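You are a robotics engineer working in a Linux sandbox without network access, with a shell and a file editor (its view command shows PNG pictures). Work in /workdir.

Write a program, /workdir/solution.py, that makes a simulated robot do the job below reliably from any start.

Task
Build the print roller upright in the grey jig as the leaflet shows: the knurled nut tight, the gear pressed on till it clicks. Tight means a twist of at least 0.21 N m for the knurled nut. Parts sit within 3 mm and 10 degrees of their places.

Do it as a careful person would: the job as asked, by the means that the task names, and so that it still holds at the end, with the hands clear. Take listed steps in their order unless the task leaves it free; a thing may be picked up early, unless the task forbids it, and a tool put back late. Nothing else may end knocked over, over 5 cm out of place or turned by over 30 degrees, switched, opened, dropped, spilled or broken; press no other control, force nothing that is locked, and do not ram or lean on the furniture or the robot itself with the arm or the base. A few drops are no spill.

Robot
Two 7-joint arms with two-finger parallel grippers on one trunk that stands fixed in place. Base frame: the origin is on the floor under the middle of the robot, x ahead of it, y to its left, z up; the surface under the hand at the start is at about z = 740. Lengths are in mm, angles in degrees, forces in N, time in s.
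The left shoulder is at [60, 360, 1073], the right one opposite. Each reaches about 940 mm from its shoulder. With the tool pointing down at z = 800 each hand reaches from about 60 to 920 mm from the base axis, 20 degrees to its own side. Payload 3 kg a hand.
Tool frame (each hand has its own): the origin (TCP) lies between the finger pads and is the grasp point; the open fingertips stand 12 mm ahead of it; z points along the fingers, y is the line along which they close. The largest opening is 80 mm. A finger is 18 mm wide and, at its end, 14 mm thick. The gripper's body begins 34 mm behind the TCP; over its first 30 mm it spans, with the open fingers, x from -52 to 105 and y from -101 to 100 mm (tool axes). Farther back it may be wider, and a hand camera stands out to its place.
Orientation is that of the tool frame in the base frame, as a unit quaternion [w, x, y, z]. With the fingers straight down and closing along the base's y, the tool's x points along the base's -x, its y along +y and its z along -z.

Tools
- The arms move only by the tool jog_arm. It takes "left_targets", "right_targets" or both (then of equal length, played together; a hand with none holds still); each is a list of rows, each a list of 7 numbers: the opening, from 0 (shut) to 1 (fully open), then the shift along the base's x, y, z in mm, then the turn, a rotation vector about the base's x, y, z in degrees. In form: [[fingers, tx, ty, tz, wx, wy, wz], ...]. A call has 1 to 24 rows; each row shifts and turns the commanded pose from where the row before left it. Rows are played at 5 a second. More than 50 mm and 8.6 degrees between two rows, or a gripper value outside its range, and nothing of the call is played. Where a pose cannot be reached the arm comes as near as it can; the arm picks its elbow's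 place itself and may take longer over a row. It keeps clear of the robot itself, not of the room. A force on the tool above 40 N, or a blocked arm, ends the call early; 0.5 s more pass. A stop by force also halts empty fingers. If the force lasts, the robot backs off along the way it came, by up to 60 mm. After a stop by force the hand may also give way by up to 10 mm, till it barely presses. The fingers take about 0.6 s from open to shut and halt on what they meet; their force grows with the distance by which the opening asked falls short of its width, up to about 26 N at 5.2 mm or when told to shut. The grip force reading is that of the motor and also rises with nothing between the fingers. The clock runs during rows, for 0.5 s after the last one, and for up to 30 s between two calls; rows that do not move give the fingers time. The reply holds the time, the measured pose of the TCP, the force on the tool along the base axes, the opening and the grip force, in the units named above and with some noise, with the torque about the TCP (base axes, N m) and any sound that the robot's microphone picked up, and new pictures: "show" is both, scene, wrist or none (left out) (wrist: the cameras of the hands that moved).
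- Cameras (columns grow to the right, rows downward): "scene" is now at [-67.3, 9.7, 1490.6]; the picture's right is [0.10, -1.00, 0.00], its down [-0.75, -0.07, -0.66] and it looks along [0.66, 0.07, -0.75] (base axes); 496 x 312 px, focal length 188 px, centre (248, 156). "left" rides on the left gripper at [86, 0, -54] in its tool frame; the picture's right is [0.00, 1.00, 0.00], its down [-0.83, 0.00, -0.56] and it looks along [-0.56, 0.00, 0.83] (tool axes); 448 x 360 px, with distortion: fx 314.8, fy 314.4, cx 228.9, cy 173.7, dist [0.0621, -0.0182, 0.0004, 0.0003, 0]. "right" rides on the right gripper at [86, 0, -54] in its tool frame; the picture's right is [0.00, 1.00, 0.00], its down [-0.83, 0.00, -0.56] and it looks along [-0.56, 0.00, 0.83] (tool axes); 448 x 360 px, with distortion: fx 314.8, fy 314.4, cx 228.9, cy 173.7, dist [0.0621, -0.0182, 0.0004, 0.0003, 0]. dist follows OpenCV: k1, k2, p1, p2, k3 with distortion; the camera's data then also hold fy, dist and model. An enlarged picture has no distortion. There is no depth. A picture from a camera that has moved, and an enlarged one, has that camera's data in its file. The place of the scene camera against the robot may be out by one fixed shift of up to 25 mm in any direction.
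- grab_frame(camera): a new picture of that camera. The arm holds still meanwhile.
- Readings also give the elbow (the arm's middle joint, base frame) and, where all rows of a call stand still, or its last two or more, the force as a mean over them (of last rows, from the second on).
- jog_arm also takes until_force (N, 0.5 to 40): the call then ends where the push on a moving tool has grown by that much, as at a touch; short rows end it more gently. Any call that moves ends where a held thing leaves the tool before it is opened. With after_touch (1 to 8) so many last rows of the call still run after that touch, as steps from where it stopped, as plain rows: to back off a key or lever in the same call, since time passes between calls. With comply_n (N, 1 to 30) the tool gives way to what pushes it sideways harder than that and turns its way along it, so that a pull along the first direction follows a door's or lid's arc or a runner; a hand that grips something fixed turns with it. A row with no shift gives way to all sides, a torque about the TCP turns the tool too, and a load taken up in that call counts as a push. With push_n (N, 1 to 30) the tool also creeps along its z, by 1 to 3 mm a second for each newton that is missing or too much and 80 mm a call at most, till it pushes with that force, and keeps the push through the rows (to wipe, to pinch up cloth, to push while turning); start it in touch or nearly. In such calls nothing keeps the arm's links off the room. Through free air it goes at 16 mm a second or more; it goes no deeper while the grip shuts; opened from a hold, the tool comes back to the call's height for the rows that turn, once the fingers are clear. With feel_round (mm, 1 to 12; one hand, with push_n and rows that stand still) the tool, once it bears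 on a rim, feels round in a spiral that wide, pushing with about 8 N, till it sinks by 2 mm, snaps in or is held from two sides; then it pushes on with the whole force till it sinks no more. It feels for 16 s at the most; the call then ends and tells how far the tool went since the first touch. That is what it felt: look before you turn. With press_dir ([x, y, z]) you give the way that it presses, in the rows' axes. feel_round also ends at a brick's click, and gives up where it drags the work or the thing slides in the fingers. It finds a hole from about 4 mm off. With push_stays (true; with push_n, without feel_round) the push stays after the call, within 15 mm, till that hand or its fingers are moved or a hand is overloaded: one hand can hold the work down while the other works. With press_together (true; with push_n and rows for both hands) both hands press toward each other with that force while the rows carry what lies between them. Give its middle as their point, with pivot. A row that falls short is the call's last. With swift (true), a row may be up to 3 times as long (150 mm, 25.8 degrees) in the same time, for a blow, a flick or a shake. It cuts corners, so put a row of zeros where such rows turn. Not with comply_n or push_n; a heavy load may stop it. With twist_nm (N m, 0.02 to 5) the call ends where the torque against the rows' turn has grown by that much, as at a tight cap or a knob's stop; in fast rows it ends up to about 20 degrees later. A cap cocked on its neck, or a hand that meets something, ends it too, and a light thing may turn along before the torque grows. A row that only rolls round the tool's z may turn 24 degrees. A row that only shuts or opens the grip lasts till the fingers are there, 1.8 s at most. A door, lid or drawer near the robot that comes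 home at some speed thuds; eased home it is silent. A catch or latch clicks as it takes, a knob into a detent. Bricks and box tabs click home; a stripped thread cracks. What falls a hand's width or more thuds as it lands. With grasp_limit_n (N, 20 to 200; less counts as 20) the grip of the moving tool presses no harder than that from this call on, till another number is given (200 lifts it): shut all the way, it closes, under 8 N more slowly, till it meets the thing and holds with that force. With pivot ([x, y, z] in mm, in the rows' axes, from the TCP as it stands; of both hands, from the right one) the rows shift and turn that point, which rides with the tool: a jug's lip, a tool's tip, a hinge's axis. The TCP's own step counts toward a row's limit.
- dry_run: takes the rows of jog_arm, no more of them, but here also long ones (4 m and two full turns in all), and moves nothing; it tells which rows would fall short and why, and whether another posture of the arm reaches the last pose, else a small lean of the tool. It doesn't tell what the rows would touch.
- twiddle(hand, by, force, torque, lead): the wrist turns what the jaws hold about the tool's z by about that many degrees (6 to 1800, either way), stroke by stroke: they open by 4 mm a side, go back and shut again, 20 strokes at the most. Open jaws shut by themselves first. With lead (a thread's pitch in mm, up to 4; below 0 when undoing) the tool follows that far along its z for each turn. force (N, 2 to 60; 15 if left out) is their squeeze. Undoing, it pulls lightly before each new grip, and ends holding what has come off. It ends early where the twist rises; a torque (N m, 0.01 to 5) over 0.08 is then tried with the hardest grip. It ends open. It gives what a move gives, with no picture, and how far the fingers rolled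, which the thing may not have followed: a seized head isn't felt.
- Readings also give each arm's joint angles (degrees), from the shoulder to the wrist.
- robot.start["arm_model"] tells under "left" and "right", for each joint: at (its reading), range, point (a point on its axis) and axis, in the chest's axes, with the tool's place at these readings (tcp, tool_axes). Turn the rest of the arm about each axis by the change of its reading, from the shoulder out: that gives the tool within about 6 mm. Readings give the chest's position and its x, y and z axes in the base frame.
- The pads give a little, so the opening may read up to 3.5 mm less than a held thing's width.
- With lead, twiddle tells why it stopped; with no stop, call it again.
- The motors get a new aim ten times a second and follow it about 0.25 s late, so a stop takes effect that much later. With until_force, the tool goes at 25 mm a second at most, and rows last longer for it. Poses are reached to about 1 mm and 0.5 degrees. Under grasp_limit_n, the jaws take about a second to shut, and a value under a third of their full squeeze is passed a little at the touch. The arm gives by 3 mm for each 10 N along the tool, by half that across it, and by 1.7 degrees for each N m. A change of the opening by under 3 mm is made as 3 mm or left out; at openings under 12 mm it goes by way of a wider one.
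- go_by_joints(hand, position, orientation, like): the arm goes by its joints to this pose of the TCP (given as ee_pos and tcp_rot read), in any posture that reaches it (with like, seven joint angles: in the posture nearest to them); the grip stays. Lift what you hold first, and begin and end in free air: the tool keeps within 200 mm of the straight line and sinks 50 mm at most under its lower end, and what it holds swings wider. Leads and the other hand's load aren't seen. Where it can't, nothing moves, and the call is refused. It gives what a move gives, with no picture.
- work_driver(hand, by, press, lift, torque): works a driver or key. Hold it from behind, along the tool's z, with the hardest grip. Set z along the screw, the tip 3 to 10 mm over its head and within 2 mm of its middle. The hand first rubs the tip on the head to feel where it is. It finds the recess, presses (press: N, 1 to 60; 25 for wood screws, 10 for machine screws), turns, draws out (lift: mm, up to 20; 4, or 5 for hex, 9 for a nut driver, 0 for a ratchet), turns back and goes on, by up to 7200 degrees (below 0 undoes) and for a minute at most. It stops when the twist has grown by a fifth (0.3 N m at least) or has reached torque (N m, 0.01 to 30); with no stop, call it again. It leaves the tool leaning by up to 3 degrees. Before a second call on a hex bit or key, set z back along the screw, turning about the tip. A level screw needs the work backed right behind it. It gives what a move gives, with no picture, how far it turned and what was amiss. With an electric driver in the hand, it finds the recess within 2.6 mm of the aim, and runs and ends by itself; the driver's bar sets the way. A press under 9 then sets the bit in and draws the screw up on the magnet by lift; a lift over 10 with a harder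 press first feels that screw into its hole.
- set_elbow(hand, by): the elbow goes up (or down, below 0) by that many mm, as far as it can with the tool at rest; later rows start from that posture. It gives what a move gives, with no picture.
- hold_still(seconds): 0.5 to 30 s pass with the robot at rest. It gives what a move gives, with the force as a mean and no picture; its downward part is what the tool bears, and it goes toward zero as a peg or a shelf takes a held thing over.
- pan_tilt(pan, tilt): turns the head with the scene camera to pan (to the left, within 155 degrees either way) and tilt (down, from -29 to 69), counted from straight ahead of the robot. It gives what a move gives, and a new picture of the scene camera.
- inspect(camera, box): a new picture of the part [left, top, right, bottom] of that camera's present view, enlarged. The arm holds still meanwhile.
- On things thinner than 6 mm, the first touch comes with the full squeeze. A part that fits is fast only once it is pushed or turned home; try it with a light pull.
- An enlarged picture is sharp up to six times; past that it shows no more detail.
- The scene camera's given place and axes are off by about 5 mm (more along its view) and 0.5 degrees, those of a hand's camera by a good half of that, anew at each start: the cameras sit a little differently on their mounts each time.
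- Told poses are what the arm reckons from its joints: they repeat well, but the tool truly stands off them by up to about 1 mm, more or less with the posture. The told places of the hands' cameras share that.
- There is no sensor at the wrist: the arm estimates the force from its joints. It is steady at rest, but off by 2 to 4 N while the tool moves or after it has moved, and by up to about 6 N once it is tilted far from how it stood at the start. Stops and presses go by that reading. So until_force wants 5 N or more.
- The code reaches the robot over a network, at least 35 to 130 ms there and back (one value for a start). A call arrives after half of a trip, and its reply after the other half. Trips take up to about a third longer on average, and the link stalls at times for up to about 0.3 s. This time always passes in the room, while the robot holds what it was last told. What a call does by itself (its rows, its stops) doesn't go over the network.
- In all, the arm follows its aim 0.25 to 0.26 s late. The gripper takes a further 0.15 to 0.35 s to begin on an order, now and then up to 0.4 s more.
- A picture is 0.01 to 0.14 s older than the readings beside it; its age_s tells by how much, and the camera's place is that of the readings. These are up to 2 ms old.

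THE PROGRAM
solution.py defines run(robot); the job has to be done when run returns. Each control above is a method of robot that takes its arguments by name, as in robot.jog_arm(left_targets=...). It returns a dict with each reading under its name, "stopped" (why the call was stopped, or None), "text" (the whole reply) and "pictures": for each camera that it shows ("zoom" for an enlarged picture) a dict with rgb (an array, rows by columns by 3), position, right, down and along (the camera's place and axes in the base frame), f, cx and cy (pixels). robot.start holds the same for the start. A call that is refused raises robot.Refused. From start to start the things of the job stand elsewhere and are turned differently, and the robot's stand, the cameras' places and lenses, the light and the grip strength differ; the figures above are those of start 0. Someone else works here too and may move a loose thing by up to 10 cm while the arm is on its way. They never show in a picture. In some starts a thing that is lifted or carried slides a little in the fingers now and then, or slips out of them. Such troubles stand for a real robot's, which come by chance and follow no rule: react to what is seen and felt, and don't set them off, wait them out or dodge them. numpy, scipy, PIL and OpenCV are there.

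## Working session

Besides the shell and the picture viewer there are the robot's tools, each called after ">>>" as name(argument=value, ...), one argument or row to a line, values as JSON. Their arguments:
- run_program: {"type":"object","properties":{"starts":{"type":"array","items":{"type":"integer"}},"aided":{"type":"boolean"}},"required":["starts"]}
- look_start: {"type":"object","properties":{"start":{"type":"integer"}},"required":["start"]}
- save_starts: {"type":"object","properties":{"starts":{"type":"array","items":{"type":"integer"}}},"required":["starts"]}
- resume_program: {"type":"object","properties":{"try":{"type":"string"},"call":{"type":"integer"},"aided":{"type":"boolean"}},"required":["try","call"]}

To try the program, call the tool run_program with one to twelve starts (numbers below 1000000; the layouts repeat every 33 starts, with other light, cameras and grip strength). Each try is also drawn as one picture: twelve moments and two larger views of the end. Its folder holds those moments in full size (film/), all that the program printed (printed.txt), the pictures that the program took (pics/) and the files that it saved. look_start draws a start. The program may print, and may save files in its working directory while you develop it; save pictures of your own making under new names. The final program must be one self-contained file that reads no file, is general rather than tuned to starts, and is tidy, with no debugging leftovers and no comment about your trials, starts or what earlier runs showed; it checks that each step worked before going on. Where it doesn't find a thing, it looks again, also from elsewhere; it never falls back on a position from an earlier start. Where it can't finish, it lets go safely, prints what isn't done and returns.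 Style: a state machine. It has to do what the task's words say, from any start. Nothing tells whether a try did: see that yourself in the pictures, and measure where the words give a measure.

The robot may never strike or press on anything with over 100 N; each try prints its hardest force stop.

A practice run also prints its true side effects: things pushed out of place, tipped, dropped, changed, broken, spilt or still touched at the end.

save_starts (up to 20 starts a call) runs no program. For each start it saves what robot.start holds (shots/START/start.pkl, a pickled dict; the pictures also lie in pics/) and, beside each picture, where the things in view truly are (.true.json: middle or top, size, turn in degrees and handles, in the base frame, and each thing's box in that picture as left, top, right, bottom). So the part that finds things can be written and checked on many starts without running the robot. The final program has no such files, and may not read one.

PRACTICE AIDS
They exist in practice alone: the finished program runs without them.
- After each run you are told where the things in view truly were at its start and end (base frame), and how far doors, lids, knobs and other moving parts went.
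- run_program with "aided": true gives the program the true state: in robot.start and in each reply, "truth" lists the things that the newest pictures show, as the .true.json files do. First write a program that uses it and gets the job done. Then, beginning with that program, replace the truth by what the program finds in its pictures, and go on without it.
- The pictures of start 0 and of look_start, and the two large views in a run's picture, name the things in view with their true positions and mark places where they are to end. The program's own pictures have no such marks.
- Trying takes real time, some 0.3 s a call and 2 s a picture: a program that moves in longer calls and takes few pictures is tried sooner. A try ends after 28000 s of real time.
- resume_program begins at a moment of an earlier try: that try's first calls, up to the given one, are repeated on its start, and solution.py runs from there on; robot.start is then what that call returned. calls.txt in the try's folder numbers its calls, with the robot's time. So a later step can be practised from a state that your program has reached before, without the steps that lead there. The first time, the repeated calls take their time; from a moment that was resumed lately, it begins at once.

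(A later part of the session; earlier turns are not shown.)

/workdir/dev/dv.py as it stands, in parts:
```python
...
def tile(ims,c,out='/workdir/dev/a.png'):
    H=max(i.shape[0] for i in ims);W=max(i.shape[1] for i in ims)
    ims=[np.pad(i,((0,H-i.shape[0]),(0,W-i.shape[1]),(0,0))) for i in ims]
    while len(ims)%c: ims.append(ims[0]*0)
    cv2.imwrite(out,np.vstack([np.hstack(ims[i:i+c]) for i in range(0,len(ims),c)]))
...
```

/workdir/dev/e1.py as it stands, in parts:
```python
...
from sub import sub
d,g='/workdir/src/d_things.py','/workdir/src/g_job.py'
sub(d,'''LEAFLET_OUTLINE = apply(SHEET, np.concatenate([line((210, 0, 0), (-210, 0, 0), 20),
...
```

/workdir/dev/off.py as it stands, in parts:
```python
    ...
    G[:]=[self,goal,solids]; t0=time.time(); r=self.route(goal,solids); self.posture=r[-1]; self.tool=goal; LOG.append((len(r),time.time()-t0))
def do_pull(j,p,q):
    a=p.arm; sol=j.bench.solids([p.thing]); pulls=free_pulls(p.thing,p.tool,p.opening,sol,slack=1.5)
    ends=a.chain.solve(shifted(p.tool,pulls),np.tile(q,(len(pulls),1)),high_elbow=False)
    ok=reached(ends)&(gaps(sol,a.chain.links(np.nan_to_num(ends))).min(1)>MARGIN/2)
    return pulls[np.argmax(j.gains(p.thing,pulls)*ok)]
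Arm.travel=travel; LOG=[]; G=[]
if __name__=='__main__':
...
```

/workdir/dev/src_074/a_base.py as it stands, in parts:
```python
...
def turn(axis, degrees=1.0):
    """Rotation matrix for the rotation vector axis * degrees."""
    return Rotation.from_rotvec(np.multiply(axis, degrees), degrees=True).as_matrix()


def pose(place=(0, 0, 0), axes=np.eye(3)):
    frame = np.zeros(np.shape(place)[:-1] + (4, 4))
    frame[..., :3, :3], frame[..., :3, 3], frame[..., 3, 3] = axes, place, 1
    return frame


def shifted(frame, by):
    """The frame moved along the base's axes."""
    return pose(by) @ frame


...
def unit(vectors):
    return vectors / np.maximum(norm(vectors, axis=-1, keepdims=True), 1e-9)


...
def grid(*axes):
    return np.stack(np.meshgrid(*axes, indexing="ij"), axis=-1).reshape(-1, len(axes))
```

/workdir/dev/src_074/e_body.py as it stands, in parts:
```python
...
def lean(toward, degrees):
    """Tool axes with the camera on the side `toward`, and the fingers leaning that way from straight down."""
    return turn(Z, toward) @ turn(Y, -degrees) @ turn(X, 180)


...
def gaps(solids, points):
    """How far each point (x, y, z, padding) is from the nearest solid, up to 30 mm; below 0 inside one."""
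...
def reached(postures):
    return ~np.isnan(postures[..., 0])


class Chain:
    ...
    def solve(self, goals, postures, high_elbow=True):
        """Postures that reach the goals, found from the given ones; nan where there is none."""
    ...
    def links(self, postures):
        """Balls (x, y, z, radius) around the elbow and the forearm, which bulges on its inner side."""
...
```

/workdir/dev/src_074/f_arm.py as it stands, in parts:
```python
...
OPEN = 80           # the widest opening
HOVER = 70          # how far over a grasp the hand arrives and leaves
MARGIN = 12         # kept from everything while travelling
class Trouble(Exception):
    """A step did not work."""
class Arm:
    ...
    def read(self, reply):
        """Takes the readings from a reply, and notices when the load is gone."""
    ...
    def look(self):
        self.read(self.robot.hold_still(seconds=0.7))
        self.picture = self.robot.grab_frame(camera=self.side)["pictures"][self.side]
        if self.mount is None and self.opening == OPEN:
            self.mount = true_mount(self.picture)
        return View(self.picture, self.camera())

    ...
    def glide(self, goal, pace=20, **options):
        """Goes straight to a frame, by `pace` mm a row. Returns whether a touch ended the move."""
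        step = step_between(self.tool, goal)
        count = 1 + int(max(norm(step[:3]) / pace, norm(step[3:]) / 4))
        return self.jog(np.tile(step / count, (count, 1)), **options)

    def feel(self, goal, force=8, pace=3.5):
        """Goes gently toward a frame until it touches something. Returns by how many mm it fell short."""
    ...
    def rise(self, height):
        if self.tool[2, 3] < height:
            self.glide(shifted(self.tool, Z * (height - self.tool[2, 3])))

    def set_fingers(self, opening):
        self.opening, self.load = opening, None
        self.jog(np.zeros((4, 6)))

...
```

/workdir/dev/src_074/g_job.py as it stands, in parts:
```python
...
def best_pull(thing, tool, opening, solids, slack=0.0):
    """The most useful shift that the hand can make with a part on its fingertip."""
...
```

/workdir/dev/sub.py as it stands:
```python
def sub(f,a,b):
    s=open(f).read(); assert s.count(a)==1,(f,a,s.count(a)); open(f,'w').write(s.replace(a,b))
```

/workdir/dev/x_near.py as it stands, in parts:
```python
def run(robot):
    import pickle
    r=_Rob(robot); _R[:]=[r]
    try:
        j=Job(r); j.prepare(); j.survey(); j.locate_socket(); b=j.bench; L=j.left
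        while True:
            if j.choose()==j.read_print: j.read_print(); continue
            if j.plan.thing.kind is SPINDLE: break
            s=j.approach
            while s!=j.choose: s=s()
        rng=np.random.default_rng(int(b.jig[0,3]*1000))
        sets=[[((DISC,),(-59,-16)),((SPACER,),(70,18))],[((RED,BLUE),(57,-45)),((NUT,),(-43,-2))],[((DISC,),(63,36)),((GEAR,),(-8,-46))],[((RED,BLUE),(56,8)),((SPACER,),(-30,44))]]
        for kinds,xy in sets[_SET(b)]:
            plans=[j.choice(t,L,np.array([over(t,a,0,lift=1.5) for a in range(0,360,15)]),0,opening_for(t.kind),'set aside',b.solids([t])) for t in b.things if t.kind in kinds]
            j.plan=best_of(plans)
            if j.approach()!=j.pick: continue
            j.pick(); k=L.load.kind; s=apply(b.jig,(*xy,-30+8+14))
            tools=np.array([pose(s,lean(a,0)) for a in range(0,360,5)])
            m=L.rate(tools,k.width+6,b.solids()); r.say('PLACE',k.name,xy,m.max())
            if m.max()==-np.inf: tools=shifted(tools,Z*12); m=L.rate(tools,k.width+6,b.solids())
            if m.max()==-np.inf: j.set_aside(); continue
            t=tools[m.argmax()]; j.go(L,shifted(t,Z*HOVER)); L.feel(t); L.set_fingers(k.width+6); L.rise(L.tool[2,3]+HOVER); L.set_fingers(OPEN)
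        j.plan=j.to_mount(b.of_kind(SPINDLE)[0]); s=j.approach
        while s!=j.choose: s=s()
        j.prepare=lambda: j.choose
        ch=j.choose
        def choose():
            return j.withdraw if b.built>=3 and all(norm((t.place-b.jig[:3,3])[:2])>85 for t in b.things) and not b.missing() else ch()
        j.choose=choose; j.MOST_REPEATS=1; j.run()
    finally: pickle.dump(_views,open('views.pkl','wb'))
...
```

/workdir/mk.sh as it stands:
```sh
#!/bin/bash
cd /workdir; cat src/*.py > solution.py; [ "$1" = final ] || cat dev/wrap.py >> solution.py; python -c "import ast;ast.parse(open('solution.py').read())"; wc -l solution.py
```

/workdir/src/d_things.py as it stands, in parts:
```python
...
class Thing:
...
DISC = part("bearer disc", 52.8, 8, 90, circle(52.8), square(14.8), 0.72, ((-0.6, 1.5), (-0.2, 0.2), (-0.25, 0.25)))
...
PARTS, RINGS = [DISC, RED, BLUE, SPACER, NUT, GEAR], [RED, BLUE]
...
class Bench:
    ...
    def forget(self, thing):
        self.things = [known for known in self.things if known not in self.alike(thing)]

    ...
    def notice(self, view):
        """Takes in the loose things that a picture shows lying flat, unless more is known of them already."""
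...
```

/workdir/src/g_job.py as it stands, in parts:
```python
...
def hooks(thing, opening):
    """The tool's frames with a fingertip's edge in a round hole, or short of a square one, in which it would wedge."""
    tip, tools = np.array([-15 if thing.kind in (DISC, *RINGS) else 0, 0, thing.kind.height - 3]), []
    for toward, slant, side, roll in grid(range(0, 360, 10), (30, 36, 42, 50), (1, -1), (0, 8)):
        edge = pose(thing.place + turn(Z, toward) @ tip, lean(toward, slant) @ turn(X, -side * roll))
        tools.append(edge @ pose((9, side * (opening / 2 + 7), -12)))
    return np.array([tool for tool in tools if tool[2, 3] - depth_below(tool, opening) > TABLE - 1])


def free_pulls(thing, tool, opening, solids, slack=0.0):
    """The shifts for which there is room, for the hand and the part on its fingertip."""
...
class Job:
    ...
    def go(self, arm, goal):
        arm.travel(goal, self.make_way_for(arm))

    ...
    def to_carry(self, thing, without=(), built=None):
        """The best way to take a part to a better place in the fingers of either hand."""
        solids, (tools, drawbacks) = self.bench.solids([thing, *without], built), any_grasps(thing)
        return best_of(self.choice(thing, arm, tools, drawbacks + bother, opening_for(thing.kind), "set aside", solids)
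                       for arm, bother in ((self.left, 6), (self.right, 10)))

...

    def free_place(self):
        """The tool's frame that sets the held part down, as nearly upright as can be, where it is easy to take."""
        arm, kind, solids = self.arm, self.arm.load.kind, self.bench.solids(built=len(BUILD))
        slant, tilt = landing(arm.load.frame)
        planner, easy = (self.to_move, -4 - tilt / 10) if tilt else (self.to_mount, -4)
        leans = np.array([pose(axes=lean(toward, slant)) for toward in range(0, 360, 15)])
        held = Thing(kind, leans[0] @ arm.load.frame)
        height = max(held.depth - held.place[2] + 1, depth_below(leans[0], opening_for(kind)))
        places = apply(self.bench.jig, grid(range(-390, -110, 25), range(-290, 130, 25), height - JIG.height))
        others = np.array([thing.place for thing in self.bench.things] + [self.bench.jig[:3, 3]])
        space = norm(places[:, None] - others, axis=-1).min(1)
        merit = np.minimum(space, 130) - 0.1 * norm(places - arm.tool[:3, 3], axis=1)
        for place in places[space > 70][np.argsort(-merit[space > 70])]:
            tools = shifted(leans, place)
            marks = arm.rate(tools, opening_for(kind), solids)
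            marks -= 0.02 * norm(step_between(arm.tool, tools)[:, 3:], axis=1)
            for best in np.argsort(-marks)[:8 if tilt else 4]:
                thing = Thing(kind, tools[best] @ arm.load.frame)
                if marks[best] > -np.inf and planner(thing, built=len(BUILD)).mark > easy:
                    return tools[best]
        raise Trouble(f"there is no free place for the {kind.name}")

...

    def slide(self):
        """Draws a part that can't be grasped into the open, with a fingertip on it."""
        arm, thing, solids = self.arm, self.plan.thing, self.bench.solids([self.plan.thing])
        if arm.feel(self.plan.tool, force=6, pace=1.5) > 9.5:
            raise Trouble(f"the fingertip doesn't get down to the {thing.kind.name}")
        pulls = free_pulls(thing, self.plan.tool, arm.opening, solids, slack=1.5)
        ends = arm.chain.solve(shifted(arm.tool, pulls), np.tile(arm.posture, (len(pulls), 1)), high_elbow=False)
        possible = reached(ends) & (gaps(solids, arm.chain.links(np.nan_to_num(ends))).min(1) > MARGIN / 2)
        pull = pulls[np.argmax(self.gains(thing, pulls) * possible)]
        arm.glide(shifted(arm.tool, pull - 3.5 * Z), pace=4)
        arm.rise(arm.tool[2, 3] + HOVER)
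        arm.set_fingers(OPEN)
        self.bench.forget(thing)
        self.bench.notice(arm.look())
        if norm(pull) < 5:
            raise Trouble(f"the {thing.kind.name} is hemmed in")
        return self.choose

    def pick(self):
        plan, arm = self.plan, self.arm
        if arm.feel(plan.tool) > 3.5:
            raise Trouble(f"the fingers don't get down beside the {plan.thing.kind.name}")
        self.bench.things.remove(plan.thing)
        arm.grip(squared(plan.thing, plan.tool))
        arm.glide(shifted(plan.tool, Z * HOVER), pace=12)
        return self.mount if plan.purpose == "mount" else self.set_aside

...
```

View /workdir/dev/a.png

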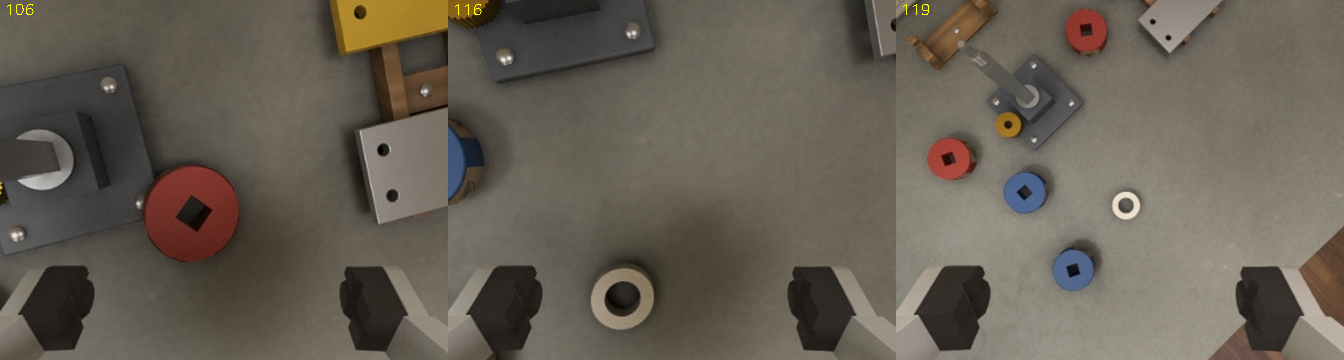

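```bash
cd /workdir && python - <<'E'
import sys,re; sys.path.insert(0,'dev')
from sub import sub
g='src/g_job.py'
sub(g,"""    tip, tools = np.array([-15 if thing.kind in (DISC, *RINGS) else 0, 0, thing.kind.height - 3]), []
    for toward, slant, side, roll in grid(range(0, 360, 10), (30, 36, 42, 50), (1, -1), (0, 8)):
        edge = pose(thing.place + turn(Z, toward) @ tip, lean(toward, slant) @ turn(X, -side * roll))
""","""    up, short = thing.frame[:3, 2] * np.sign(thing.frame[2, 2]), 15 * (thing.kind in (DISC, *RINGS))
    middle, downhill, tools = thing.place + up * (thing.kind.height - 3), np.cross(np.cross(Z, up), up), []
    for toward, slant, side, roll in grid(range(0, 360, 10), (30, 36, 42, 50), (1, -1), (0, 8)):
        aside = unit(downhill) if norm(downhill) > 0.1 else -turn(Z, toward) @ X      # where the part won't tip
        edge = pose(middle + short * aside, lean(toward, slant) @ turn(X, -side * roll))
""")
s=open(g).read()
a=s.index('    def slide('); b=s.index('    def pick(')
s=s[:a]+'''    def slide(self):
        """Draws a part that can't be grasped into the open, with a fingertip on it."""
        arm, thing, pull = self.arm, self.plan.thing, self.best_pull()
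        if arm.feel(self.plan.tool, force=6, pace=1.5) > 9.5:
            raise Trouble(f"the fingertip doesn't get down to the {thing.kind.name}")
        arm.glide(shifted(arm.tool, pull - 3.5 * Z), pace=4)
        arm.rise(arm.tool[2, 3] + HOVER)
        arm.set_fingers(OPEN)
        self.bench.forget(thing)
        self.bench.notice(arm.look())
        return self.choose

'''+s[b:]
open(g,'w').write(s)
sub(g,"""    def free_place(self):
""",'''    def best_pull(self):
        """The most useful shift that the arm can make with the part to be slid; if it can, to where that is grasped."""
        arm, thing, tool, solids = self.arm, self.plan.thing, self.plan.tool, self.bench.solids([self.plan.thing])
        pulls = free_pulls(thing, tool, self.plan.opening, solids, slack=1.5)
        ends = arm.chain.solve(shifted(tool, pulls), np.tile(arm.posture, (len(pulls), 1)), high_elbow=False)
        possible = reached(ends) & (gaps(solids, arm.chain.links(np.nan_to_num(ends))).min(1) > MARGIN / 2)
        gains = self.gains(thing, pulls) * possible
        pulls = pulls[np.argsort(-gains)[:np.sum(gains > 5)]]
        if not len(pulls):
            raise Trouble(f"the {thing.kind.name} is hemmed in")
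        for pull in pulls[:36:2]:
            if self.to_carry(Thing(thing.kind, shifted(thing.frame, pull)), [thing]).mark > -12:
                return pull
        return pulls[0]

    def free_place(self):
''')
sub(g,"planner, easy = (self.to_move, -4 - tilt / 10)","planner, easy = (self.to_carry, -4 - tilt / 10)")
s=open('dev/off.py').read(); a=s.index('def do_pull'); b=s.index('Arm.travel=travel')
open('dev/off.py','w').write(s[:a]+'''def do_pull(j,p,q):
    j.plan=p
    try: return j.best_pull()
    except Trouble: return np.zeros(3)
'''+s[b:])
sub('dev/x_near.py',"L.feel(t); L.set_fingers(k.width+6)","L.load=None; L.feel(t); L.set_fingers(k.width+6)")
sub('dev/x_near.py',"t=tools[m.argmax()]; j.go(L,shifted(t,Z*HOVER));","t=tools[m.argmax()]\n            try: j.go(L,shifted(t,Z*HOVER))\n            except Trouble: L.set_fingers(OPEN); continue\n           ")
sub('dev/x_near.py',"b.built>=3 and all(norm((t.place-b.jig[:3,3])[:2])>85","b.built>=2 and all(norm((t.place-b.jig[:3,3])[:2])>100")
E
grep -n "to_move\|built=" src/g_job.py | cut -c1-150; awk 'length>120' src/*.py; cd dev; export OMP_NUM_THREADS=1 OPENBLAS_NUM_THREADS=1; (timeout 570 python near3.py 1 > /tmp/k1.txt &  timeout 570 python near3.py 2 > /tmp/k2.txt; wait); cat /tmp/k1.txt /tmp/k2.txt | grep "NO\|slide.*slide\|aside -[12][0-9]"; cat /tmp/k1.txt /tmp/k2.txt | wc -l
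```

```text
230:    def to_mount(self, thing, without=(), built=None):
237:    def to_carry(self, thing, without=(), built=None):
250:    def to_move(self, thing, without=()):
267:        for plan in sorted(map(self.to_move, far), key=lambda plan: -plan.mark):    # first what the roller will shut in
272:        ways = list(itertools.product([self.to_mount] + [self.to_move] * (kind in PARTS), bench.of_kind(kind)))
279:                    yield self.to_move(other)
302:        arm, kind, solids = self.arm, self.arm.load.kind, self.bench.solids(built=len(BUILD))
318:                if marks[best] > -np.inf and planner(thing, built=len(BUILD)).mark > easy:
 6 gear [44  8] r46 t0  NOWAY, slide-17 az-110 o75 [ 0 40], set aside -10 43s
 0 bear [63 36] r74 t8  slide-15 az-90 o0 [ 0 20], set aside -11 21s
19 bear [52 39] r66 t10  NONE 9s
19 red  [ 57 -40] r70 t9  NONE 10s
19 bear [97 51] r110 t0  NONE 9s
 3 red  [54  5] r55 t10  NOWAY, slide-13 az-120 o25 [ 0 80], set aside -8 35s
 0 red  [ 76 -36] r85 t0  NONE 10s
19 red  [84 -5] r85 t0  NONE 8s
 0 gear [ 67 -22] r71 t0  NONE 8s
 6 whit [ 53 -18] r56 t13  NONE 7s
 0 gear [ 91 -65] r113 t0  NONE 10s
19 whit [ 86 -29] r91 t0  NONE 9s
 0 bear [87 23] r91 t0  slide-16 az-90 o0 [-10  38], slide-15 az-70 o45 [-60  34], set aside -10 28s
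 0 knur [ 67 -30] r74 t0  NONE 10s
 3 bear [ 78 -39] r88 t0  slide-19 az70 o0 [-5 -8], slide-14 az80 o0 [-50 -86], mount -1 23s
38
```

```bash
cd /workdir && ./mk.sh && cat dev/x_near.py >> solution.py && python -c "import ast;ast.parse(open('solution.py').read())"
```

```text
1563 solution.py
```

>>> run_program(
  starts=[644,655,627],
  aided=true,
)

```text
start 644: the program ran to its end; ended at 930 s after 359 calls; force stops 0; side effects: none; picture: runs/077_start644/film.png
truly, at the start (base frame, mm): square spindle middle [713.0, 270.0, 769.0], turned 0.0 degrees; bearer disc middle [309.0, 154.0, 744.0], turned 54.0 degrees; red print ring middle [537.0, -148.0, 750.0], turned 89.0 degrees; white spacer middle [391.0, 137.0, 744.0], turned 61.0 degrees; blue print ring middle [626.0, 58.0, 750.0], turned 86.0 degrees; white spacer middle [495.0, 240.0, 744.0], turned -145.0 degrees; red print ring middle [590.0, 154.0, 750.0], turned 155.0 degrees; white spacer middle [705.0, -45.0, 744.0], turned -163.0 degrees; blue print ring middle [812.0, 48.0, 750.0], turned -27.0 degrees; bearer disc middle [445.0, 347.0, 744.0], turned -87.0 degrees; knurled nut middle [557.0, 39.0, 746.0], turned -33.0 degrees; black drive gear middle [390.0, -86.0, 745.0], turned 59.0 degrees; leaflet middle [729.0, 426.0, 873.0], turned -1.0 degrees; feed table middle [937.0, 83.0, 757.0], turned 0.0 degrees
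truly, at the end (base frame, mm): square spindle middle [715.0, 135.0, 840.0], turned 1.0 degrees; bearer disc middle [309.0, 154.0, 744.0], turned 54.0 degrees; red print ring middle [600.0, 194.0, 750.0], turned -175.0 degrees; blue print ring middle [716.0, 135.0, 823.0], turned 91.0 degrees; white spacer middle [715.0, 134.0, 837.0], turned -144.0 degrees; red print ring middle [715.0, 135.0, 794.0], turned -180.0 degrees; white spacer middle [705.0, -45.0, 744.0], turned -163.0 degrees; blue print ring middle [600.0, -56.0, 750.0], turned -26.0 degrees; bearer disc middle [716.0, 135.0, 780.0], turned -90.0 degrees; knurled nut middle [500.0, 45.0, 746.0], turned -37.0 degrees; black drive gear middle [390.0, -86.0, 745.0], turned 59.0 degrees
pick: the fingers closed to 0 mm, not on the white spacer
Not done: red ring, white spacer, blue ring, bearer disc, knurled nut, gear

start 655: the program ran to its end; ended at 289 s after 120 calls; force stops 0; side effects: none; picture: runs/077_start655/film.png
truly, at the start (base frame, mm): square spindle middle [713.0, 320.0, 769.0], turned 0.0 degrees; bearer disc middle [597.0, 225.0, 744.0], turned 18.0 degrees; red print ring middle [559.0, 137.0, 750.0], turned -67.0 degrees; white spacer middle [292.0, 211.0, 744.0], turned -91.0 degrees; blue print ring middle [714.0, -17.0, 750.0], turned -3.0 degrees; white spacer middle [384.0, 19.0, 744.0], turned -68.0 degrees; red print ring middle [823.0, 176.0, 750.0], turned -126.0 degrees; white spacer middle [831.0, 100.0, 744.0], turned 176.0 degrees; blue print ring middle [553.0, -13.0, 750.0], turned -158.0 degrees; bearer disc middle [423.0, 113.0, 744.0], turned -148.0 degrees; knurled nut middle [796.0, -13.0, 746.0], turned -51.0 degrees; black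 drive gear middle [532.0, 366.0, 745.0], turned 141.0 degrees; leaflet middle [812.0, 460.0, 873.0], turned 3.0 degrees
truly, at the end (base frame, mm): square spindle middle [715.0, 185.0, 840.0], turned 0.0 degrees; bearer disc middle [593.0, 95.0, 744.0], turned 21.0 degrees; red print ring middle [558.0, 138.0, 750.0], turned -67.0 degrees; white spacer middle [292.0, 211.0, 744.0], turned -91.0 degrees; blue print ring middle [714.0, -17.0, 750.0], turned -3.0 degrees; white spacer middle [384.0, 19.0, 744.0], turned -68.0 degrees; red print ring middle [449.0, 248.0, 750.0], turned 179.0 degrees; blue print ring middle [553.0, -13.0, 750.0], turned -158.0 degrees; bearer disc middle [631.0, 177.0, 744.0], turned 163.0 degrees; black drive gear middle [706.0, 127.0, 750.0], turned -134.0 degrees
mount: the bearer disc slipped out of the fingers
pick: the bearer disc slipped out of the fingers
Not done: bearer disc, red ring, white spacer, blue ring, white spacer, red ring, white spacer, blue ring, bearer disc, knurled nut, gear

start 627: the program ran to its end; ended at 549 s after 208 calls; force stops 0; side effects: none; picture: runs/077_start627/film.png
truly, at the start (base frame, mm): square spindle middle [763.0, 270.0, 769.0], turned 0.0 degrees; bearer disc middle [618.0, 109.0, 744.0], turned -75.0 degrees; red print ring middle [591.0, -108.0, 750.0], turned -66.0 degrees; white spacer middle [698.0, 13.0, 744.0], turned -93.0 degrees; blue print ring middle [400.0, 153.0, 750.0], turned 72.0 degrees; white spacer middle [443.0, 328.0, 744.0], turned -161.0 degrees; red print ring middle [658.0, 202.0, 750.0], turned 61.0 degrees; white spacer middle [871.0, 250.0, 744.0], turned -33.0 degrees; blue print ring middle [878.0, 150.0, 750.0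], turned -6.0 degrees; bearer disc middle [558.0, 208.0, 744.0], turned 97.0 degrees; knurled nut middle [474.0, 44.0, 746.0], turned 86.0 degrees; black drive gear middle [532.0, 51.0, 745.0], turned -94.0 degrees; leaflet middle [727.0, 413.0, 873.0], turned 1.0 degrees
truly, at the end (base frame, mm): square spindle middle [765.0, 135.0, 840.0], turned 0.0 degrees; bearer disc middle [765.0, 135.0, 780.0], turned -90.0 degrees; red print ring middle [652.0, -154.0, 750.0], turned 117.0 degrees; white spacer middle [648.0, -23.0, 744.0], turned -13.0 degrees; blue print ring middle [400.0, 153.0, 750.0], turned 72.0 degrees; white spacer middle [443.0, 328.0, 744.0], turned -161.0 degrees; red print ring middle [658.0, 202.0, 750.0], turned 61.0 degrees; white spacer middle [375.0, -4.0, 744.0], turned 42.0 degrees; blue print ring middle [450.0, -105.0, 750.0], turned -1.0 degrees; bearer disc middle [558.0, 208.0, 744.0], turned 97.0 degrees; knurled nut middle [474.0, 44.0, 746.0], turned 86.0 degrees; black drive gear middle [532.0, 51.0, 745.0], turned -94.0 degrees; leaflet middle [727.0, 413.0, 873.0], turned 1.0 degrees
Not done: red ring, white spacer, blue ring, white spacer, red ring, white spacer, blue ring, bearer disc, knurled nut, gear
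```

```bash
cd /workdir; ./mk.sh final; for s in 644 655 627; do echo == $s; tac runs/077_start$s/log.txt | sed '/ spindle True/q' | tac | grep -v "travel\|grip\|touch\|refused\| load \|inspect\|read_print\|fallen" | grep -A2 "'slide'\|'set aside'\|seek" | grep -v "^--\|feel 0\|'mount'" | sed 's/ up\[[^]]*\]//' | cut -c1-150 | head -12; done
```

```text
1491 solution.py
== 644
102 268s choose 1 approach ('red ring', 'left', 'slide', -13.2, '[819.6  54.3 773.4] az40.0') 11 30.4
108 307s   approach slide 0.82 [777.9  90.4 754.7] az39.1 true [775.0, 90.0, 755.0] yaw 40.0 tilt 12
111 318s     feel 3.7 [819.7  53.9 777.1]
117 329s choose 1 approach ('knurled nut', 'left', 'slide', -14.0, '[664.  133.6 771.6] az-60.0') 11 19.2
124 370s   approach slide 1.0 [671.2 133.8 754. ] az0.0 true [671.0, 133.0, 754.0] yaw -33.0 tilt 0
127 379s     feel 2.8 [663.4 133.1 774.4]
132 389s choose 1 seek ('knurled nut', 'left', 'slide', -14.0, '[663.5 133.3 771.6] az-60.0') 10 0.0
138 398s choose 1 approach ('knurled nut', 'left', 'slide', -14.7, '[654.  185.2 767.2] az0.0') 11 16.5
144 427s   approach slide 0.74 [654.4 158.3 746. ] az0.0 true [657.0, 158.0, 750.0] yaw -34.0 tilt 17
147 437s     feel 7.6 [651.9 185.4 774.8]
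153 448s choose 1 seek ('knurled nut', 'left', 'slide', -14.7, '[652.3 185.8 767.2] az0.0') 10 0.0
156 452s choose 1 approach ('knurled nut', 'left', 'slide', -14.0, '[653.8 165.4 764. ] az10.0') 11 17.3
== 655
103 244s   approach pick 1.0 [596.6 224.9 744. ] az17.9 true [597.0, 225.0, 744.0] yaw 18.0 tilt 0
116 279s   approach pick 0.96 [591.5  95.7 744. ] az21.2 true [592.0, 94.0, 744.0] yaw 21.0 tilt 0
== 627
114 288s choose 1 approach ('white spacer', 'left', 'set aside', -11.2, '[734.3 189.9 761.9] az109.9') 11 11.1
119 309s   approach pick 0.5 [734.7 189.3 754.2] az4.9 true [734.0, 188.0, 750.0] yaw -8.0 tilt 19
132 346s choose 1 approach ('red ring', 'left', 'slide', -14.2, '[835.6 144.4 773.7] az-90.0') 11 11.6
138 373s   approach slide 0.79 [826.  143.4 754.8] az22.6 true [824.0, 143.0, 755.0] yaw 24.0 tilt 12
141 394s     feel 4.5 [835.6 144.9 778.2]
150 421s choose 1 approach ('red ring', 'left', 'slide', -13.2, '[804.3 193.2 774.5] az-60.0') 11 12.7
156 444s   approach slide 0.76 [810.3 180.6 757.1] az25.2 true [809.0, 179.0, 756.0] yaw 29.0 tilt 15
159 454s     feel 8.3 [804.4 193.5 782.8]
164 463s choose 1 seek ('red ring', 'left', 'slide', -13.2, '[804.3 193.2 774.5] az-60.0') 10 0.0
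170 473s choose 1 approach ('red ring', 'left', 'set aside', -11.4, '[807.4 185.1 762.8] az-100.1') 11 2.2
176 485s   approach pick 0.55 [806.2 182.  757.1] az29.5 true [806.0, 182.0, 756.0] yaw 32.0 tilt 15
```

>>> run_program(
  starts=[658,679,686,699,691,661,662,664,665,667,668,670],
)

```text
start 658: the program ran to its end; ended at 1090 s after 419 calls; force stops 0; side effects: none; picture: runs/078_start658/film.png
truly, at the start (base frame, mm): square spindle middle [763.0, 270.0, 769.0], turned 0.0 degrees; bearer disc middle [620.0, 243.0, 744.0], turned 84.0 degrees; red print ring middle [590.0, -93.0, 750.0], turned -176.0 degrees; white spacer middle [454.0, 40.0, 744.0], turned -175.0 degrees; blue print ring middle [502.0, -51.0, 750.0], turned 76.0 degrees; white spacer middle [753.0, -102.0, 744.0], turned -28.0 degrees; red print ring middle [859.0, -64.0, 750.0], turned 147.0 degrees; white spacer middle [844.0, 195.0, 744.0], turned 123.0 degrees; blue print ring middle [628.0, 154.0, 750.0], turned -179.0 degrees; bearer disc middle [394.0, 284.0, 744.0], turned 55.0 degrees; knurled nut middle [725.0, 68.0, 746.0], turned -6.0 degrees; black drive gear middle [628.0, 78.0, 745.0], turned -119.0 degrees; leaflet middle [756.0, 405.0, 873.0], turned 2.0 degrees
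truly, at the end (base frame, mm): square spindle middle [765.0, 135.0, 840.0], turned 1.0 degrees; bearer disc middle [765.0, 135.0, 895.0], turned -93.0 degrees; red print ring middle [765.0, 135.0, 794.0], turned -179.0 degrees; blue print ring middle [765.0, 135.0, 881.0], turned 88.0 degrees; red print ring middle [765.0, 135.0, 852.0], turned -1.0 degrees; blue print ring middle [766.0, 135.0, 823.0], turned 180.0 degrees; bearer disc middle [765.0, 135.0, 780.0], turned 91.0 degrees; knurled nut middle [765.0, 135.0, 905.0], turned 147.0 degrees; black drive gear middle [765.0, 135.0, 921.0], turned 70.0 degrees
pick: the white spacer slipped out of the fingers
The print roller is built.

start 679: the program ran to its end; ended at 1090 s after 431 calls; force stops 0; side effects: none; picture: runs/078_start679/film.png
truly, at the start (base frame, mm): square spindle middle [813.0, 420.0, 769.0], turned 0.0 degrees; bearer disc middle [626.0, 340.0, 744.0], turned -98.0 degrees; red print ring middle [437.0, 211.0, 750.0], turned 38.0 degrees; white spacer middle [380.0, 324.0, 744.0], turned -114.0 degrees; blue print ring middle [923.0, 196.0, 750.0], turned 99.0 degrees; white spacer middle [541.0, 318.0, 744.0], turned 119.0 degrees; red print ring middle [761.0, 356.0, 750.0], turned -145.0 degrees; white spacer middle [940.0, 371.0, 744.0], turned -34.0 degrees; blue print ring middle [707.0, 271.0, 750.0], turned -172.0 degrees; bearer disc middle [660.0, 178.0, 744.0], turned 20.0 degrees; knurled nut middle [724.0, 88.0, 746.0], turned -119.0 degrees; black drive gear middle [535.0, 528.0, 745.0], turned 172.0 degrees
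truly, at the end (base frame, mm): square spindle middle [815.0, 285.0, 840.0], turned 0.0 degrees; bearer disc middle [815.0, 285.0, 780.0], turned -91.0 degrees; red print ring middle [815.0, 285.0, 794.0], turned 1.0 degrees; blue print ring middle [815.0, 285.0, 823.0], turned 90.0 degrees; red print ring middle [815.0, 285.0, 852.0], turned 89.0 degrees; blue print ring middle [815.0, 285.0, 881.0], turned -1.0 degrees; bearer disc middle [815.0, 285.0, 895.0], turned -1.0 degrees; knurled nut middle [815.0, 285.0, 905.0], turned 47.0 degrees; black drive gear middle [815.0, 285.0, 921.0], turned 35.0 degrees
The print roller is built.

start 686: the program ran to its end; ended at 1193 s after 470 calls; force stops 0; side effects: none; picture: runs/078_start686/film.png
truly, at the start (base frame, mm): square spindle middle [763.0, 270.0, 769.0], turned 0.0 degrees; bearer disc middle [619.0, 62.0, 744.0], turned 9.0 degrees; red print ring middle [502.0, 206.0, 750.0], turned -123.0 degrees; white spacer middle [622.0, -50.0, 744.0], turned 34.0 degrees; blue print ring middle [485.0, -89.0, 750.0], turned -117.0 degrees; white spacer middle [425.0, 307.0, 744.0], turned 134.0 degrees; red print ring middle [816.0, 29.0, 750.0], turned -27.0 degrees; white spacer middle [935.0, 276.0, 744.0], turned 85.0 degrees; blue print ring middle [600.0, 164.0, 750.0], turned 106.0 degrees; bearer disc middle [694.0, 211.0, 744.0], turned 174.0 degrees; knurled nut middle [484.0, 118.0, 746.0], turned -82.0 degrees; black drive gear middle [398.0, 17.0, 745.0], turned 151.0 degrees; leaflet middle [765.0, 429.0, 873.0], turned 0.0 degrees
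truly, at the end (base frame, mm): square spindle middle [765.0, 135.0, 840.0], turned 1.0 degrees; bearer disc middle [765.0, 135.0, 780.0], turned -88.0 degrees; red print ring middle [765.0, 135.0, 794.0], turned -89.0 degrees; blue print ring middle [765.0, 135.0, 881.0], turned -91.0 degrees; red print ring middle [765.0, 135.0, 852.0], turned 180.0 degrees; blue print ring middle [765.0, 135.0, 823.0], turned 91.0 degrees; bearer disc middle [765.0, 135.0, 895.0], turned 179.0 degrees; knurled nut middle [765.0, 135.0, 905.0], turned 77.0 degrees; black drive gear middle [765.0, 135.0, 921.0], turned 142.0 degrees
mount: the red ring slipped out of the fingers
pick: the red ring slipped out of the fingers
mount: the gear slipped out of the fingers
The print roller is built.

start 699: the program ran to its end; ended at 1154 s after 444 calls; force stops 0; side effects: none; picture: runs/078_start699/film.png
truly, at the start (base frame, mm): square spindle middle [713.0, 320.0, 769.0], turned 0.0 degrees; bearer disc middle [326.0, -29.0, 744.0], turned 166.0 degrees; red print ring middle [519.0, 116.0, 750.0], turned 150.0 degrees; white spacer middle [478.0, 409.0, 744.0], turned 60.0 degrees; blue print ring middle [418.0, 57.0, 750.0], turned -48.0 degrees; white spacer middle [666.0, 36.0, 744.0], turned 1.0 degrees; red print ring middle [943.0, 306.0, 750.0], turned -111.0 degrees; white spacer middle [834.0, 188.0, 744.0], turned -11.0 degrees; blue print ring middle [825.0, 109.0, 750.0], turned 138.0 degrees; bearer disc middle [389.0, 173.0, 744.0], turned -85.0 degrees; knurled nut middle [748.0, 6.0, 746.0], turned 12.0 degrees; black drive gear middle [625.0, 257.0, 745.0], turned 108.0 degrees; leaflet middle [759.0, 475.0, 873.0], turned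 -2.0 degrees; feed table middle [937.0, 133.0, 757.0], turned 0.0 degrees
truly, at the end (base frame, mm): square spindle middle [715.0, 185.0, 840.0], turned 1.0 degrees; bearer disc middle [715.0, 185.0, 895.0], turned 89.0 degrees; red print ring middle [715.0, 185.0, 794.0], turned -178.0 degrees; blue print ring middle [715.0, 185.0, 823.0], turned -89.0 degrees; red print ring middle [715.0, 185.0, 852.0], turned -90.0 degrees; blue print ring middle [715.0, 185.0, 881.0], turned 179.0 degrees; bearer disc middle [715.0, 185.0, 780.0], turned -88.0 degrees; knurled nut middle [715.0, 185.0, 905.0], turned -8.0 degrees; black drive gear middle [715.0, 185.0, 921.0], turned 124.0 degrees
pick: the white spacer slipped out of the fingers
The print roller is built.

start 691: the program ran to its end; ended at 1032 s after 414 calls; force stops 0; side effects: none; picture: runs/078_start691/film.png
truly, at the start (base frame, mm): square spindle middle [763.0, 270.0, 769.0], turned 0.0 degrees; bearer disc middle [620.0, 244.0, 744.0], turned 84.0 degrees; red print ring middle [590.0, -93.0, 750.0], turned -176.0 degrees; white spacer middle [454.0, 40.0, 744.0], turned -175.0 degrees; blue print ring middle [502.0, -51.0, 750.0], turned 76.0 degrees; white spacer middle [753.0, -102.0, 744.0], turned -28.0 degrees; red print ring middle [859.0, -64.0, 750.0], turned 147.0 degrees; white spacer middle [844.0, 195.0, 744.0], turned 123.0 degrees; blue print ring middle [628.0, 154.0, 750.0], turned -179.0 degrees; bearer disc middle [394.0, 284.0, 744.0], turned 55.0 degrees; knurled nut middle [725.0, 69.0, 746.0], turned -6.0 degrees; black drive gear middle [628.0, 78.0, 745.0], turned -119.0 degrees; leaflet middle [756.0, 405.0, 873.0], turned 2.0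 degrees
truly, at the end (base frame, mm): square spindle middle [765.0, 135.0, 840.0], turned 0.0 degrees; bearer disc middle [765.0, 135.0, 895.0], turned -94.0 degrees; red print ring middle [765.0, 135.0, 794.0], turned 179.0 degrees; blue print ring middle [765.0, 135.0, 881.0], turned 86.0 degrees; red print ring middle [765.0, 135.0, 852.0], turned -3.0 degrees; blue print ring middle [765.0, 135.0, 823.0], turned 178.0 degrees; bearer disc middle [765.0, 135.0, 780.0], turned 89.0 degrees; knurled nut middle [765.0, 135.0, 905.0], turned 130.0 degrees; black drive gear middle [765.0, 135.0, 921.0], turned 52.0 degrees
pick: the white spacer slipped out of the fingers
The print roller is built.

start 661: the program ran to its end; ended at 952 s after 400 calls; force stops 1, the hardest at 40 N; side effects: none; picture: runs/078_start661/film.png
truly, at the start (base frame, mm): square spindle middle [713.0, 320.0, 769.0], turned 0.0 degrees; bearer disc middle [403.0, 371.0, 744.0], turned 60.0 degrees; red print ring middle [439.0, 282.0, 750.0], turned 109.0 degrees; white spacer middle [615.0, 193.0, 744.0], turned -163.0 degrees; blue print ring middle [425.0, 114.0, 750.0], turned -42.0 degrees; white spacer middle [317.0, 152.0, 744.0], turned -136.0 degrees; red print ring middle [875.0, 23.0, 750.0], turned 48.0 degrees; white spacer middle [802.0, 140.0, 744.0], turned -136.0 degrees; blue print ring middle [520.0, 238.0, 750.0], turned 160.0 degrees; bearer disc middle [635.0, -14.0, 744.0], turned 102.0 degrees; knurled nut middle [501.0, 69.0, 746.0], turned 13.0 degrees; black drive gear middle [286.0, 221.0, 745.0], turned -22.0 degrees; leaflet middle [732.0, 468.0, 873.0], turned 4.0 degrees
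truly, at the end (base frame, mm): square spindle middle [715.0, 185.0, 840.0], turned 90.0 degrees; bearer disc middle [715.0, 185.0, 895.0], turned 86.0 degrees; red print ring middle [715.0, 185.0, 794.0], turned 89.0 degrees; blue print ring middle [715.0, 185.0, 881.0], turned -3.0 degrees; red print ring middle [715.0, 185.0, 852.0], turned 87.0 degrees; blue print ring middle [715.0, 185.0, 823.0], turned 178.0 degrees; bearer disc middle [715.0, 185.0, 780.0], turned 180.0 degrees; knurled nut middle [715.0, 185.0, 905.0], turned -18.0 degrees; black drive gear middle [715.0, 185.0, 921.0], turned 142.0 degrees
pick: the left arm was stopped: stopped in row 1 (left hand): the force on the tool passed its limit at 40 N (the readings are from after the stop); the commanded pose is now the measured one
The print roller is built.

start 662: the program ran to its end; ended at 1142 s after 466 calls; force stops 0; side effects: none; picture: runs/078_start662/film.png
truly, at the start (base frame, mm): square spindle middle [713.0, 270.0, 769.0], turned 0.0 degrees; bearer disc middle [504.0, 57.0, 744.0], turned -8.0 degrees; red print ring middle [441.0, -48.0, 750.0], turned -29.0 degrees; white spacer middle [359.0, -51.0, 744.0], turned 65.0 degrees; blue print ring middle [805.0, 66.0, 750.0], turned 92.0 degrees; white spacer middle [571.0, 63.0, 744.0], turned 106.0 degrees; red print ring middle [822.0, -105.0, 750.0], turned 176.0 degrees; white spacer middle [884.0, 281.0, 744.0], turned -135.0 degrees; blue print ring middle [625.0, -78.0, 750.0], turned 10.0 degrees; bearer disc middle [488.0, 233.0, 744.0], turned 8.0 degrees; knurled nut middle [290.0, 156.0, 746.0], turned 14.0 degrees; black drive gear middle [363.0, 232.0, 745.0], turned -33.0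 degrees; leaflet middle [601.0, 421.0, 873.0], turned -1.0 degrees
truly, at the end (base frame, mm): square spindle middle [715.0, 135.0, 840.0], turned 1.0 degrees; bearer disc middle [715.0, 135.0, 895.0], turned 88.0 degrees; red print ring middle [715.0, 135.0, 794.0], turned 1.0 degrees; blue print ring middle [715.0, 135.0, 823.0], turned 180.0 degrees; red print ring middle [715.0, 135.0, 852.0], turned 0.0 degrees; blue print ring middle [715.0, 135.0, 881.0], turned 88.0 degrees; bearer disc middle [715.0, 134.0, 780.0], turned 1.0 degrees; knurled nut middle [715.0, 135.0, 905.0], turned 156.0 degrees; black drive gear middle [715.0, 135.0, 921.0], turned 107.0 degrees; leaflet middle [601.0, 421.0, 873.0], turned -1.0 degrees
pick: the red ring slipped out of the fingers
mount: the bearer disc slipped out of the fingers
The bearer disc isn't on the roller.
The print roller is built.

start 664: the program ran to its end; ended at 869 s after 351 calls; force stops 0; side effects: none; picture: runs/078_start664/film.png
truly, at the start (base frame, mm): square spindle middle [713.0, 320.0, 769.0], turned 0.0 degrees; bearer disc middle [489.0, 127.0, 744.0], turned 69.0 degrees; red print ring middle [384.0, 183.0, 750.0], turned -167.0 degrees; white spacer middle [314.0, 168.0, 744.0], turned 158.0 degrees; blue print ring middle [607.0, 243.0, 750.0], turned -23.0 degrees; white spacer middle [355.0, 256.0, 744.0], turned -36.0 degrees; red print ring middle [733.0, 55.0, 750.0], turned -104.0 degrees; white spacer middle [833.0, 230.0, 744.0], turned 29.0 degrees; blue print ring middle [649.0, -3.0, 750.0], turned -39.0 degrees; bearer disc middle [503.0, 23.0, 744.0], turned -111.0 degrees; knurled nut middle [610.0, 125.0, 746.0], turned 102.0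 degrees; black drive gear middle [484.0, 243.0, 745.0], turned 110.0 degrees; leaflet middle [664.0, 457.0, 873.0], turned 1.0 degrees
truly, at the end (base frame, mm): square spindle middle [715.0, 185.0, 840.0], turned -2.0 degrees; bearer disc middle [715.0, 185.0, 895.0], turned 86.0 degrees; red print ring middle [715.0, 185.0, 852.0], turned 177.0 degrees; blue print ring middle [715.0, 185.0, 881.0], turned 86.0 degrees; red print ring middle [715.0, 185.0, 794.0], turned -92.0 degrees; blue print ring middle [715.0, 185.0, 823.0], turned -2.0 degrees; bearer disc middle [715.0, 185.0, 780.0], turned -92.0 degrees; knurled nut middle [715.0, 185.0, 905.0], turned 81.0 degrees; black drive gear middle [715.0, 185.0, 921.0], turned 106.0 degrees; leaflet middle [664.0, 457.0, 873.0], turned 1.0 degrees
The print roller is built.

start 665: the program ran to its end; ended at 1186 s after 454 calls; force stops 0; side effects: none; picture: runs/078_start665/film.png
truly, at the start (base frame, mm): square spindle middle [763.0, 270.0, 769.0], turned 0.0 degrees; bearer disc middle [726.0, 48.0, 744.0], turned -86.0 degrees; red print ring middle [766.0, -38.0, 750.0], turned 11.0 degrees; white spacer middle [495.0, 206.0, 744.0], turned 24.0 degrees; blue print ring middle [642.0, 103.0, 750.0], turned -15.0 degrees; white spacer middle [632.0, 269.0, 744.0], turned 94.0 degrees; red print ring middle [885.0, 171.0, 750.0], turned -100.0 degrees; white spacer middle [811.0, 36.0, 744.0], turned -85.0 degrees; blue print ring middle [882.0, 50.0, 750.0], turned 65.0 degrees; bearer disc middle [677.0, -51.0, 744.0], turned -174.0 degrees; knurled nut middle [402.0, 210.0, 746.0], turned -70.0 degrees; black drive gear middle [477.0, -93.0, 745.0], turned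 -43.0 degrees; leaflet middle [759.0, 409.0, 873.0], turned -2.0 degrees
truly, at the end (base frame, mm): square spindle middle [765.0, 135.0, 840.0], turned 0.0 degrees; bearer disc middle [765.0, 135.0, 895.0], turned 176.0 degrees; red print ring middle [765.0, 135.0, 852.0], turned -93.0 degrees; blue print ring middle [765.0, 135.0, 881.0], turned 176.0 degrees; red print ring middle [765.0, 135.0, 794.0], turned -1.0 degrees; blue print ring middle [765.0, 135.0, 823.0], turned 88.0 degrees; bearer disc middle [765.0, 134.0, 780.0], turned 180.0 degrees; knurled nut middle [765.0, 135.0, 905.0], turned 25.0 degrees; black drive gear middle [765.0, 135.0, 921.0], turned 107.0 degrees
pick: the fingers closed to 0 mm, not on the bearer disc
pick: the white spacer slipped out of the fingers
The print roller is built.

start 667: the program ran to its end; ended at 938 s after 390 calls; force stops 0; side effects: none; picture: runs/078_start667/film.png
truly, at the start (base frame, mm): square spindle middle [713.0, 270.0, 769.0], turned 0.0 degrees; bearer disc middle [745.0, 207.0, 744.0], turned -148.0 degrees; red print ring middle [365.0, 26.0, 750.0], turned -124.0 degrees; white spacer middle [450.0, 58.0, 744.0], turned -98.0 degrees; blue print ring middle [506.0, 215.0, 750.0], turned -171.0 degrees; white spacer middle [626.0, -74.0, 744.0], turned -108.0 degrees; red print ring middle [831.0, 197.0, 750.0], turned -84.0 degrees; white spacer middle [784.0, 2.0, 744.0], turned -18.0 degrees; blue print ring middle [594.0, 148.0, 750.0], turned -128.0 degrees; bearer disc middle [610.0, 65.0, 744.0], turned 87.0 degrees; knurled nut middle [593.0, 222.0, 746.0], turned -26.0 degrees; black drive gear middle [389.0, 319.0, 745.0], turned -52.0 degrees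; leaflet middle [697.0, 419.0, 873.0], turned -2.0 degrees
truly, at the end (base frame, mm): square spindle middle [715.0, 135.0, 840.0], turned 1.0 degrees; bearer disc middle [715.0, 135.0, 895.0], turned 88.0 degrees; red print ring middle [715.0, 135.0, 852.0], turned -91.0 degrees; blue print ring middle [715.0, 135.0, 823.0], turned 180.0 degrees; red print ring middle [715.0, 135.0, 794.0], turned -89.0 degrees; blue print ring middle [715.0, 135.0, 881.0], turned -92.0 degrees; bearer disc middle [715.0, 135.0, 780.0], turned 89.0 degrees; knurled nut middle [715.0, 135.0, 905.0], turned -55.0 degrees; black drive gear middle [715.0, 135.0, 921.0], turned 124.0 degrees; leaflet middle [697.0, 419.0, 873.0], turned -2.0 degrees
approach: the white spacer isn't where it was
The print roller is built.

start 668: the program ran to its end; ended at 970 s after 374 calls; force stops 0; side effects: none; picture: runs/078_start668/film.png
truly, at the start (base frame, mm): square spindle middle [763.0, 270.0, 769.0], turned 0.0 degrees; bearer disc middle [735.0, -65.0, 744.0], turned -75.0 degrees; red print ring middle [375.0, -106.0, 750.0], turned 57.0 degrees; white spacer middle [615.0, 249.0, 744.0], turned -179.0 degrees; blue print ring middle [354.0, 105.0, 750.0], turned -49.0 degrees; white spacer middle [510.0, 308.0, 744.0], turned -100.0 degrees; red print ring middle [625.0, 81.0, 750.0], turned -107.0 degrees; white spacer middle [885.0, 71.0, 744.0], turned -172.0 degrees; blue print ring middle [595.0, -47.0, 750.0], turned 104.0 degrees; bearer disc middle [462.0, -79.0, 744.0], turned -16.0 degrees; knurled nut middle [669.0, 270.0, 746.0], turned -68.0 degrees; black drive gear middle [499.0, 137.0, 745.0], turned -64.0 degrees
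truly, at the end (base frame, mm): square spindle middle [765.0, 135.0, 840.0], turned 0.0 degrees; bearer disc middle [765.0, 135.0, 780.0], turned -90.0 degrees; red print ring middle [765.0, 135.0, 794.0], turned 90.0 degrees; blue print ring middle [765.0, 135.0, 823.0], turned 0.0 degrees; red print ring middle [765.0, 135.0, 852.0], turned 89.0 degrees; blue print ring middle [765.0, 135.0, 881.0], turned 90.0 degrees; bearer disc middle [765.0, 135.0, 895.0], turned 0.0 degrees; knurled nut middle [765.0, 135.0, 905.0], turned 107.0 degrees; black drive gear middle [765.0, 135.0, 921.0], turned 106.0 degrees
The print roller is built.

start 670: the program ran to its end; ended at 932 s after 386 calls; force stops 0; side effects: none; picture: runs/078_start670/film.png
truly, at the start (base frame, mm): square spindle middle [713.0, 320.0, 769.0], turned 0.0 degrees; bearer disc middle [451.0, 214.0, 744.0], turned 45.0 degrees; red print ring middle [376.0, -52.0, 750.0], turned 141.0 degrees; white spacer middle [623.0, 154.0, 744.0], turned 91.0 degrees; blue print ring middle [307.0, 173.0, 750.0], turned 107.0 degrees; white spacer middle [799.0, 119.0, 744.0], turned 179.0 degrees; red print ring middle [789.0, 1.0, 750.0], turned 7.0 degrees; white spacer middle [623.0, 234.0, 744.0], turned 161.0 degrees; blue print ring middle [604.0, 42.0, 750.0], turned 75.0 degrees; bearer disc middle [545.0, 289.0, 744.0], turned 78.0 degrees; knurled nut middle [527.0, 196.0, 746.0], turned -49.0 degrees; black drive gear middle [398.0, 311.0, 745.0], turned -133.0 degrees; leaflet middle [750.0, 473.0, 873.0], turned -1.0 degrees
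truly, at the end (base frame, mm): square spindle middle [715.0, 185.0, 840.0], turned 1.0 degrees; bearer disc middle [715.0, 185.0, 780.0], turned 91.0 degrees; red print ring middle [715.0, 185.0, 794.0], turned 91.0 degrees; blue print ring middle [715.0, 185.0, 881.0], turned 88.0 degrees; red print ring middle [715.0, 185.0, 852.0], turned 89.0 degrees; blue print ring middle [715.0, 185.0, 823.0], turned 90.0 degrees; bearer disc middle [715.0, 185.0, 895.0], turned 88.0 degrees; knurled nut middle [715.0, 185.0, 905.0], turned -73.0 degrees; black drive gear middle [715.0, 185.0, 921.0], turned -2.0 degrees
pick: the fingers closed to 0 mm, not on the white spacer
The print roller is built.
```

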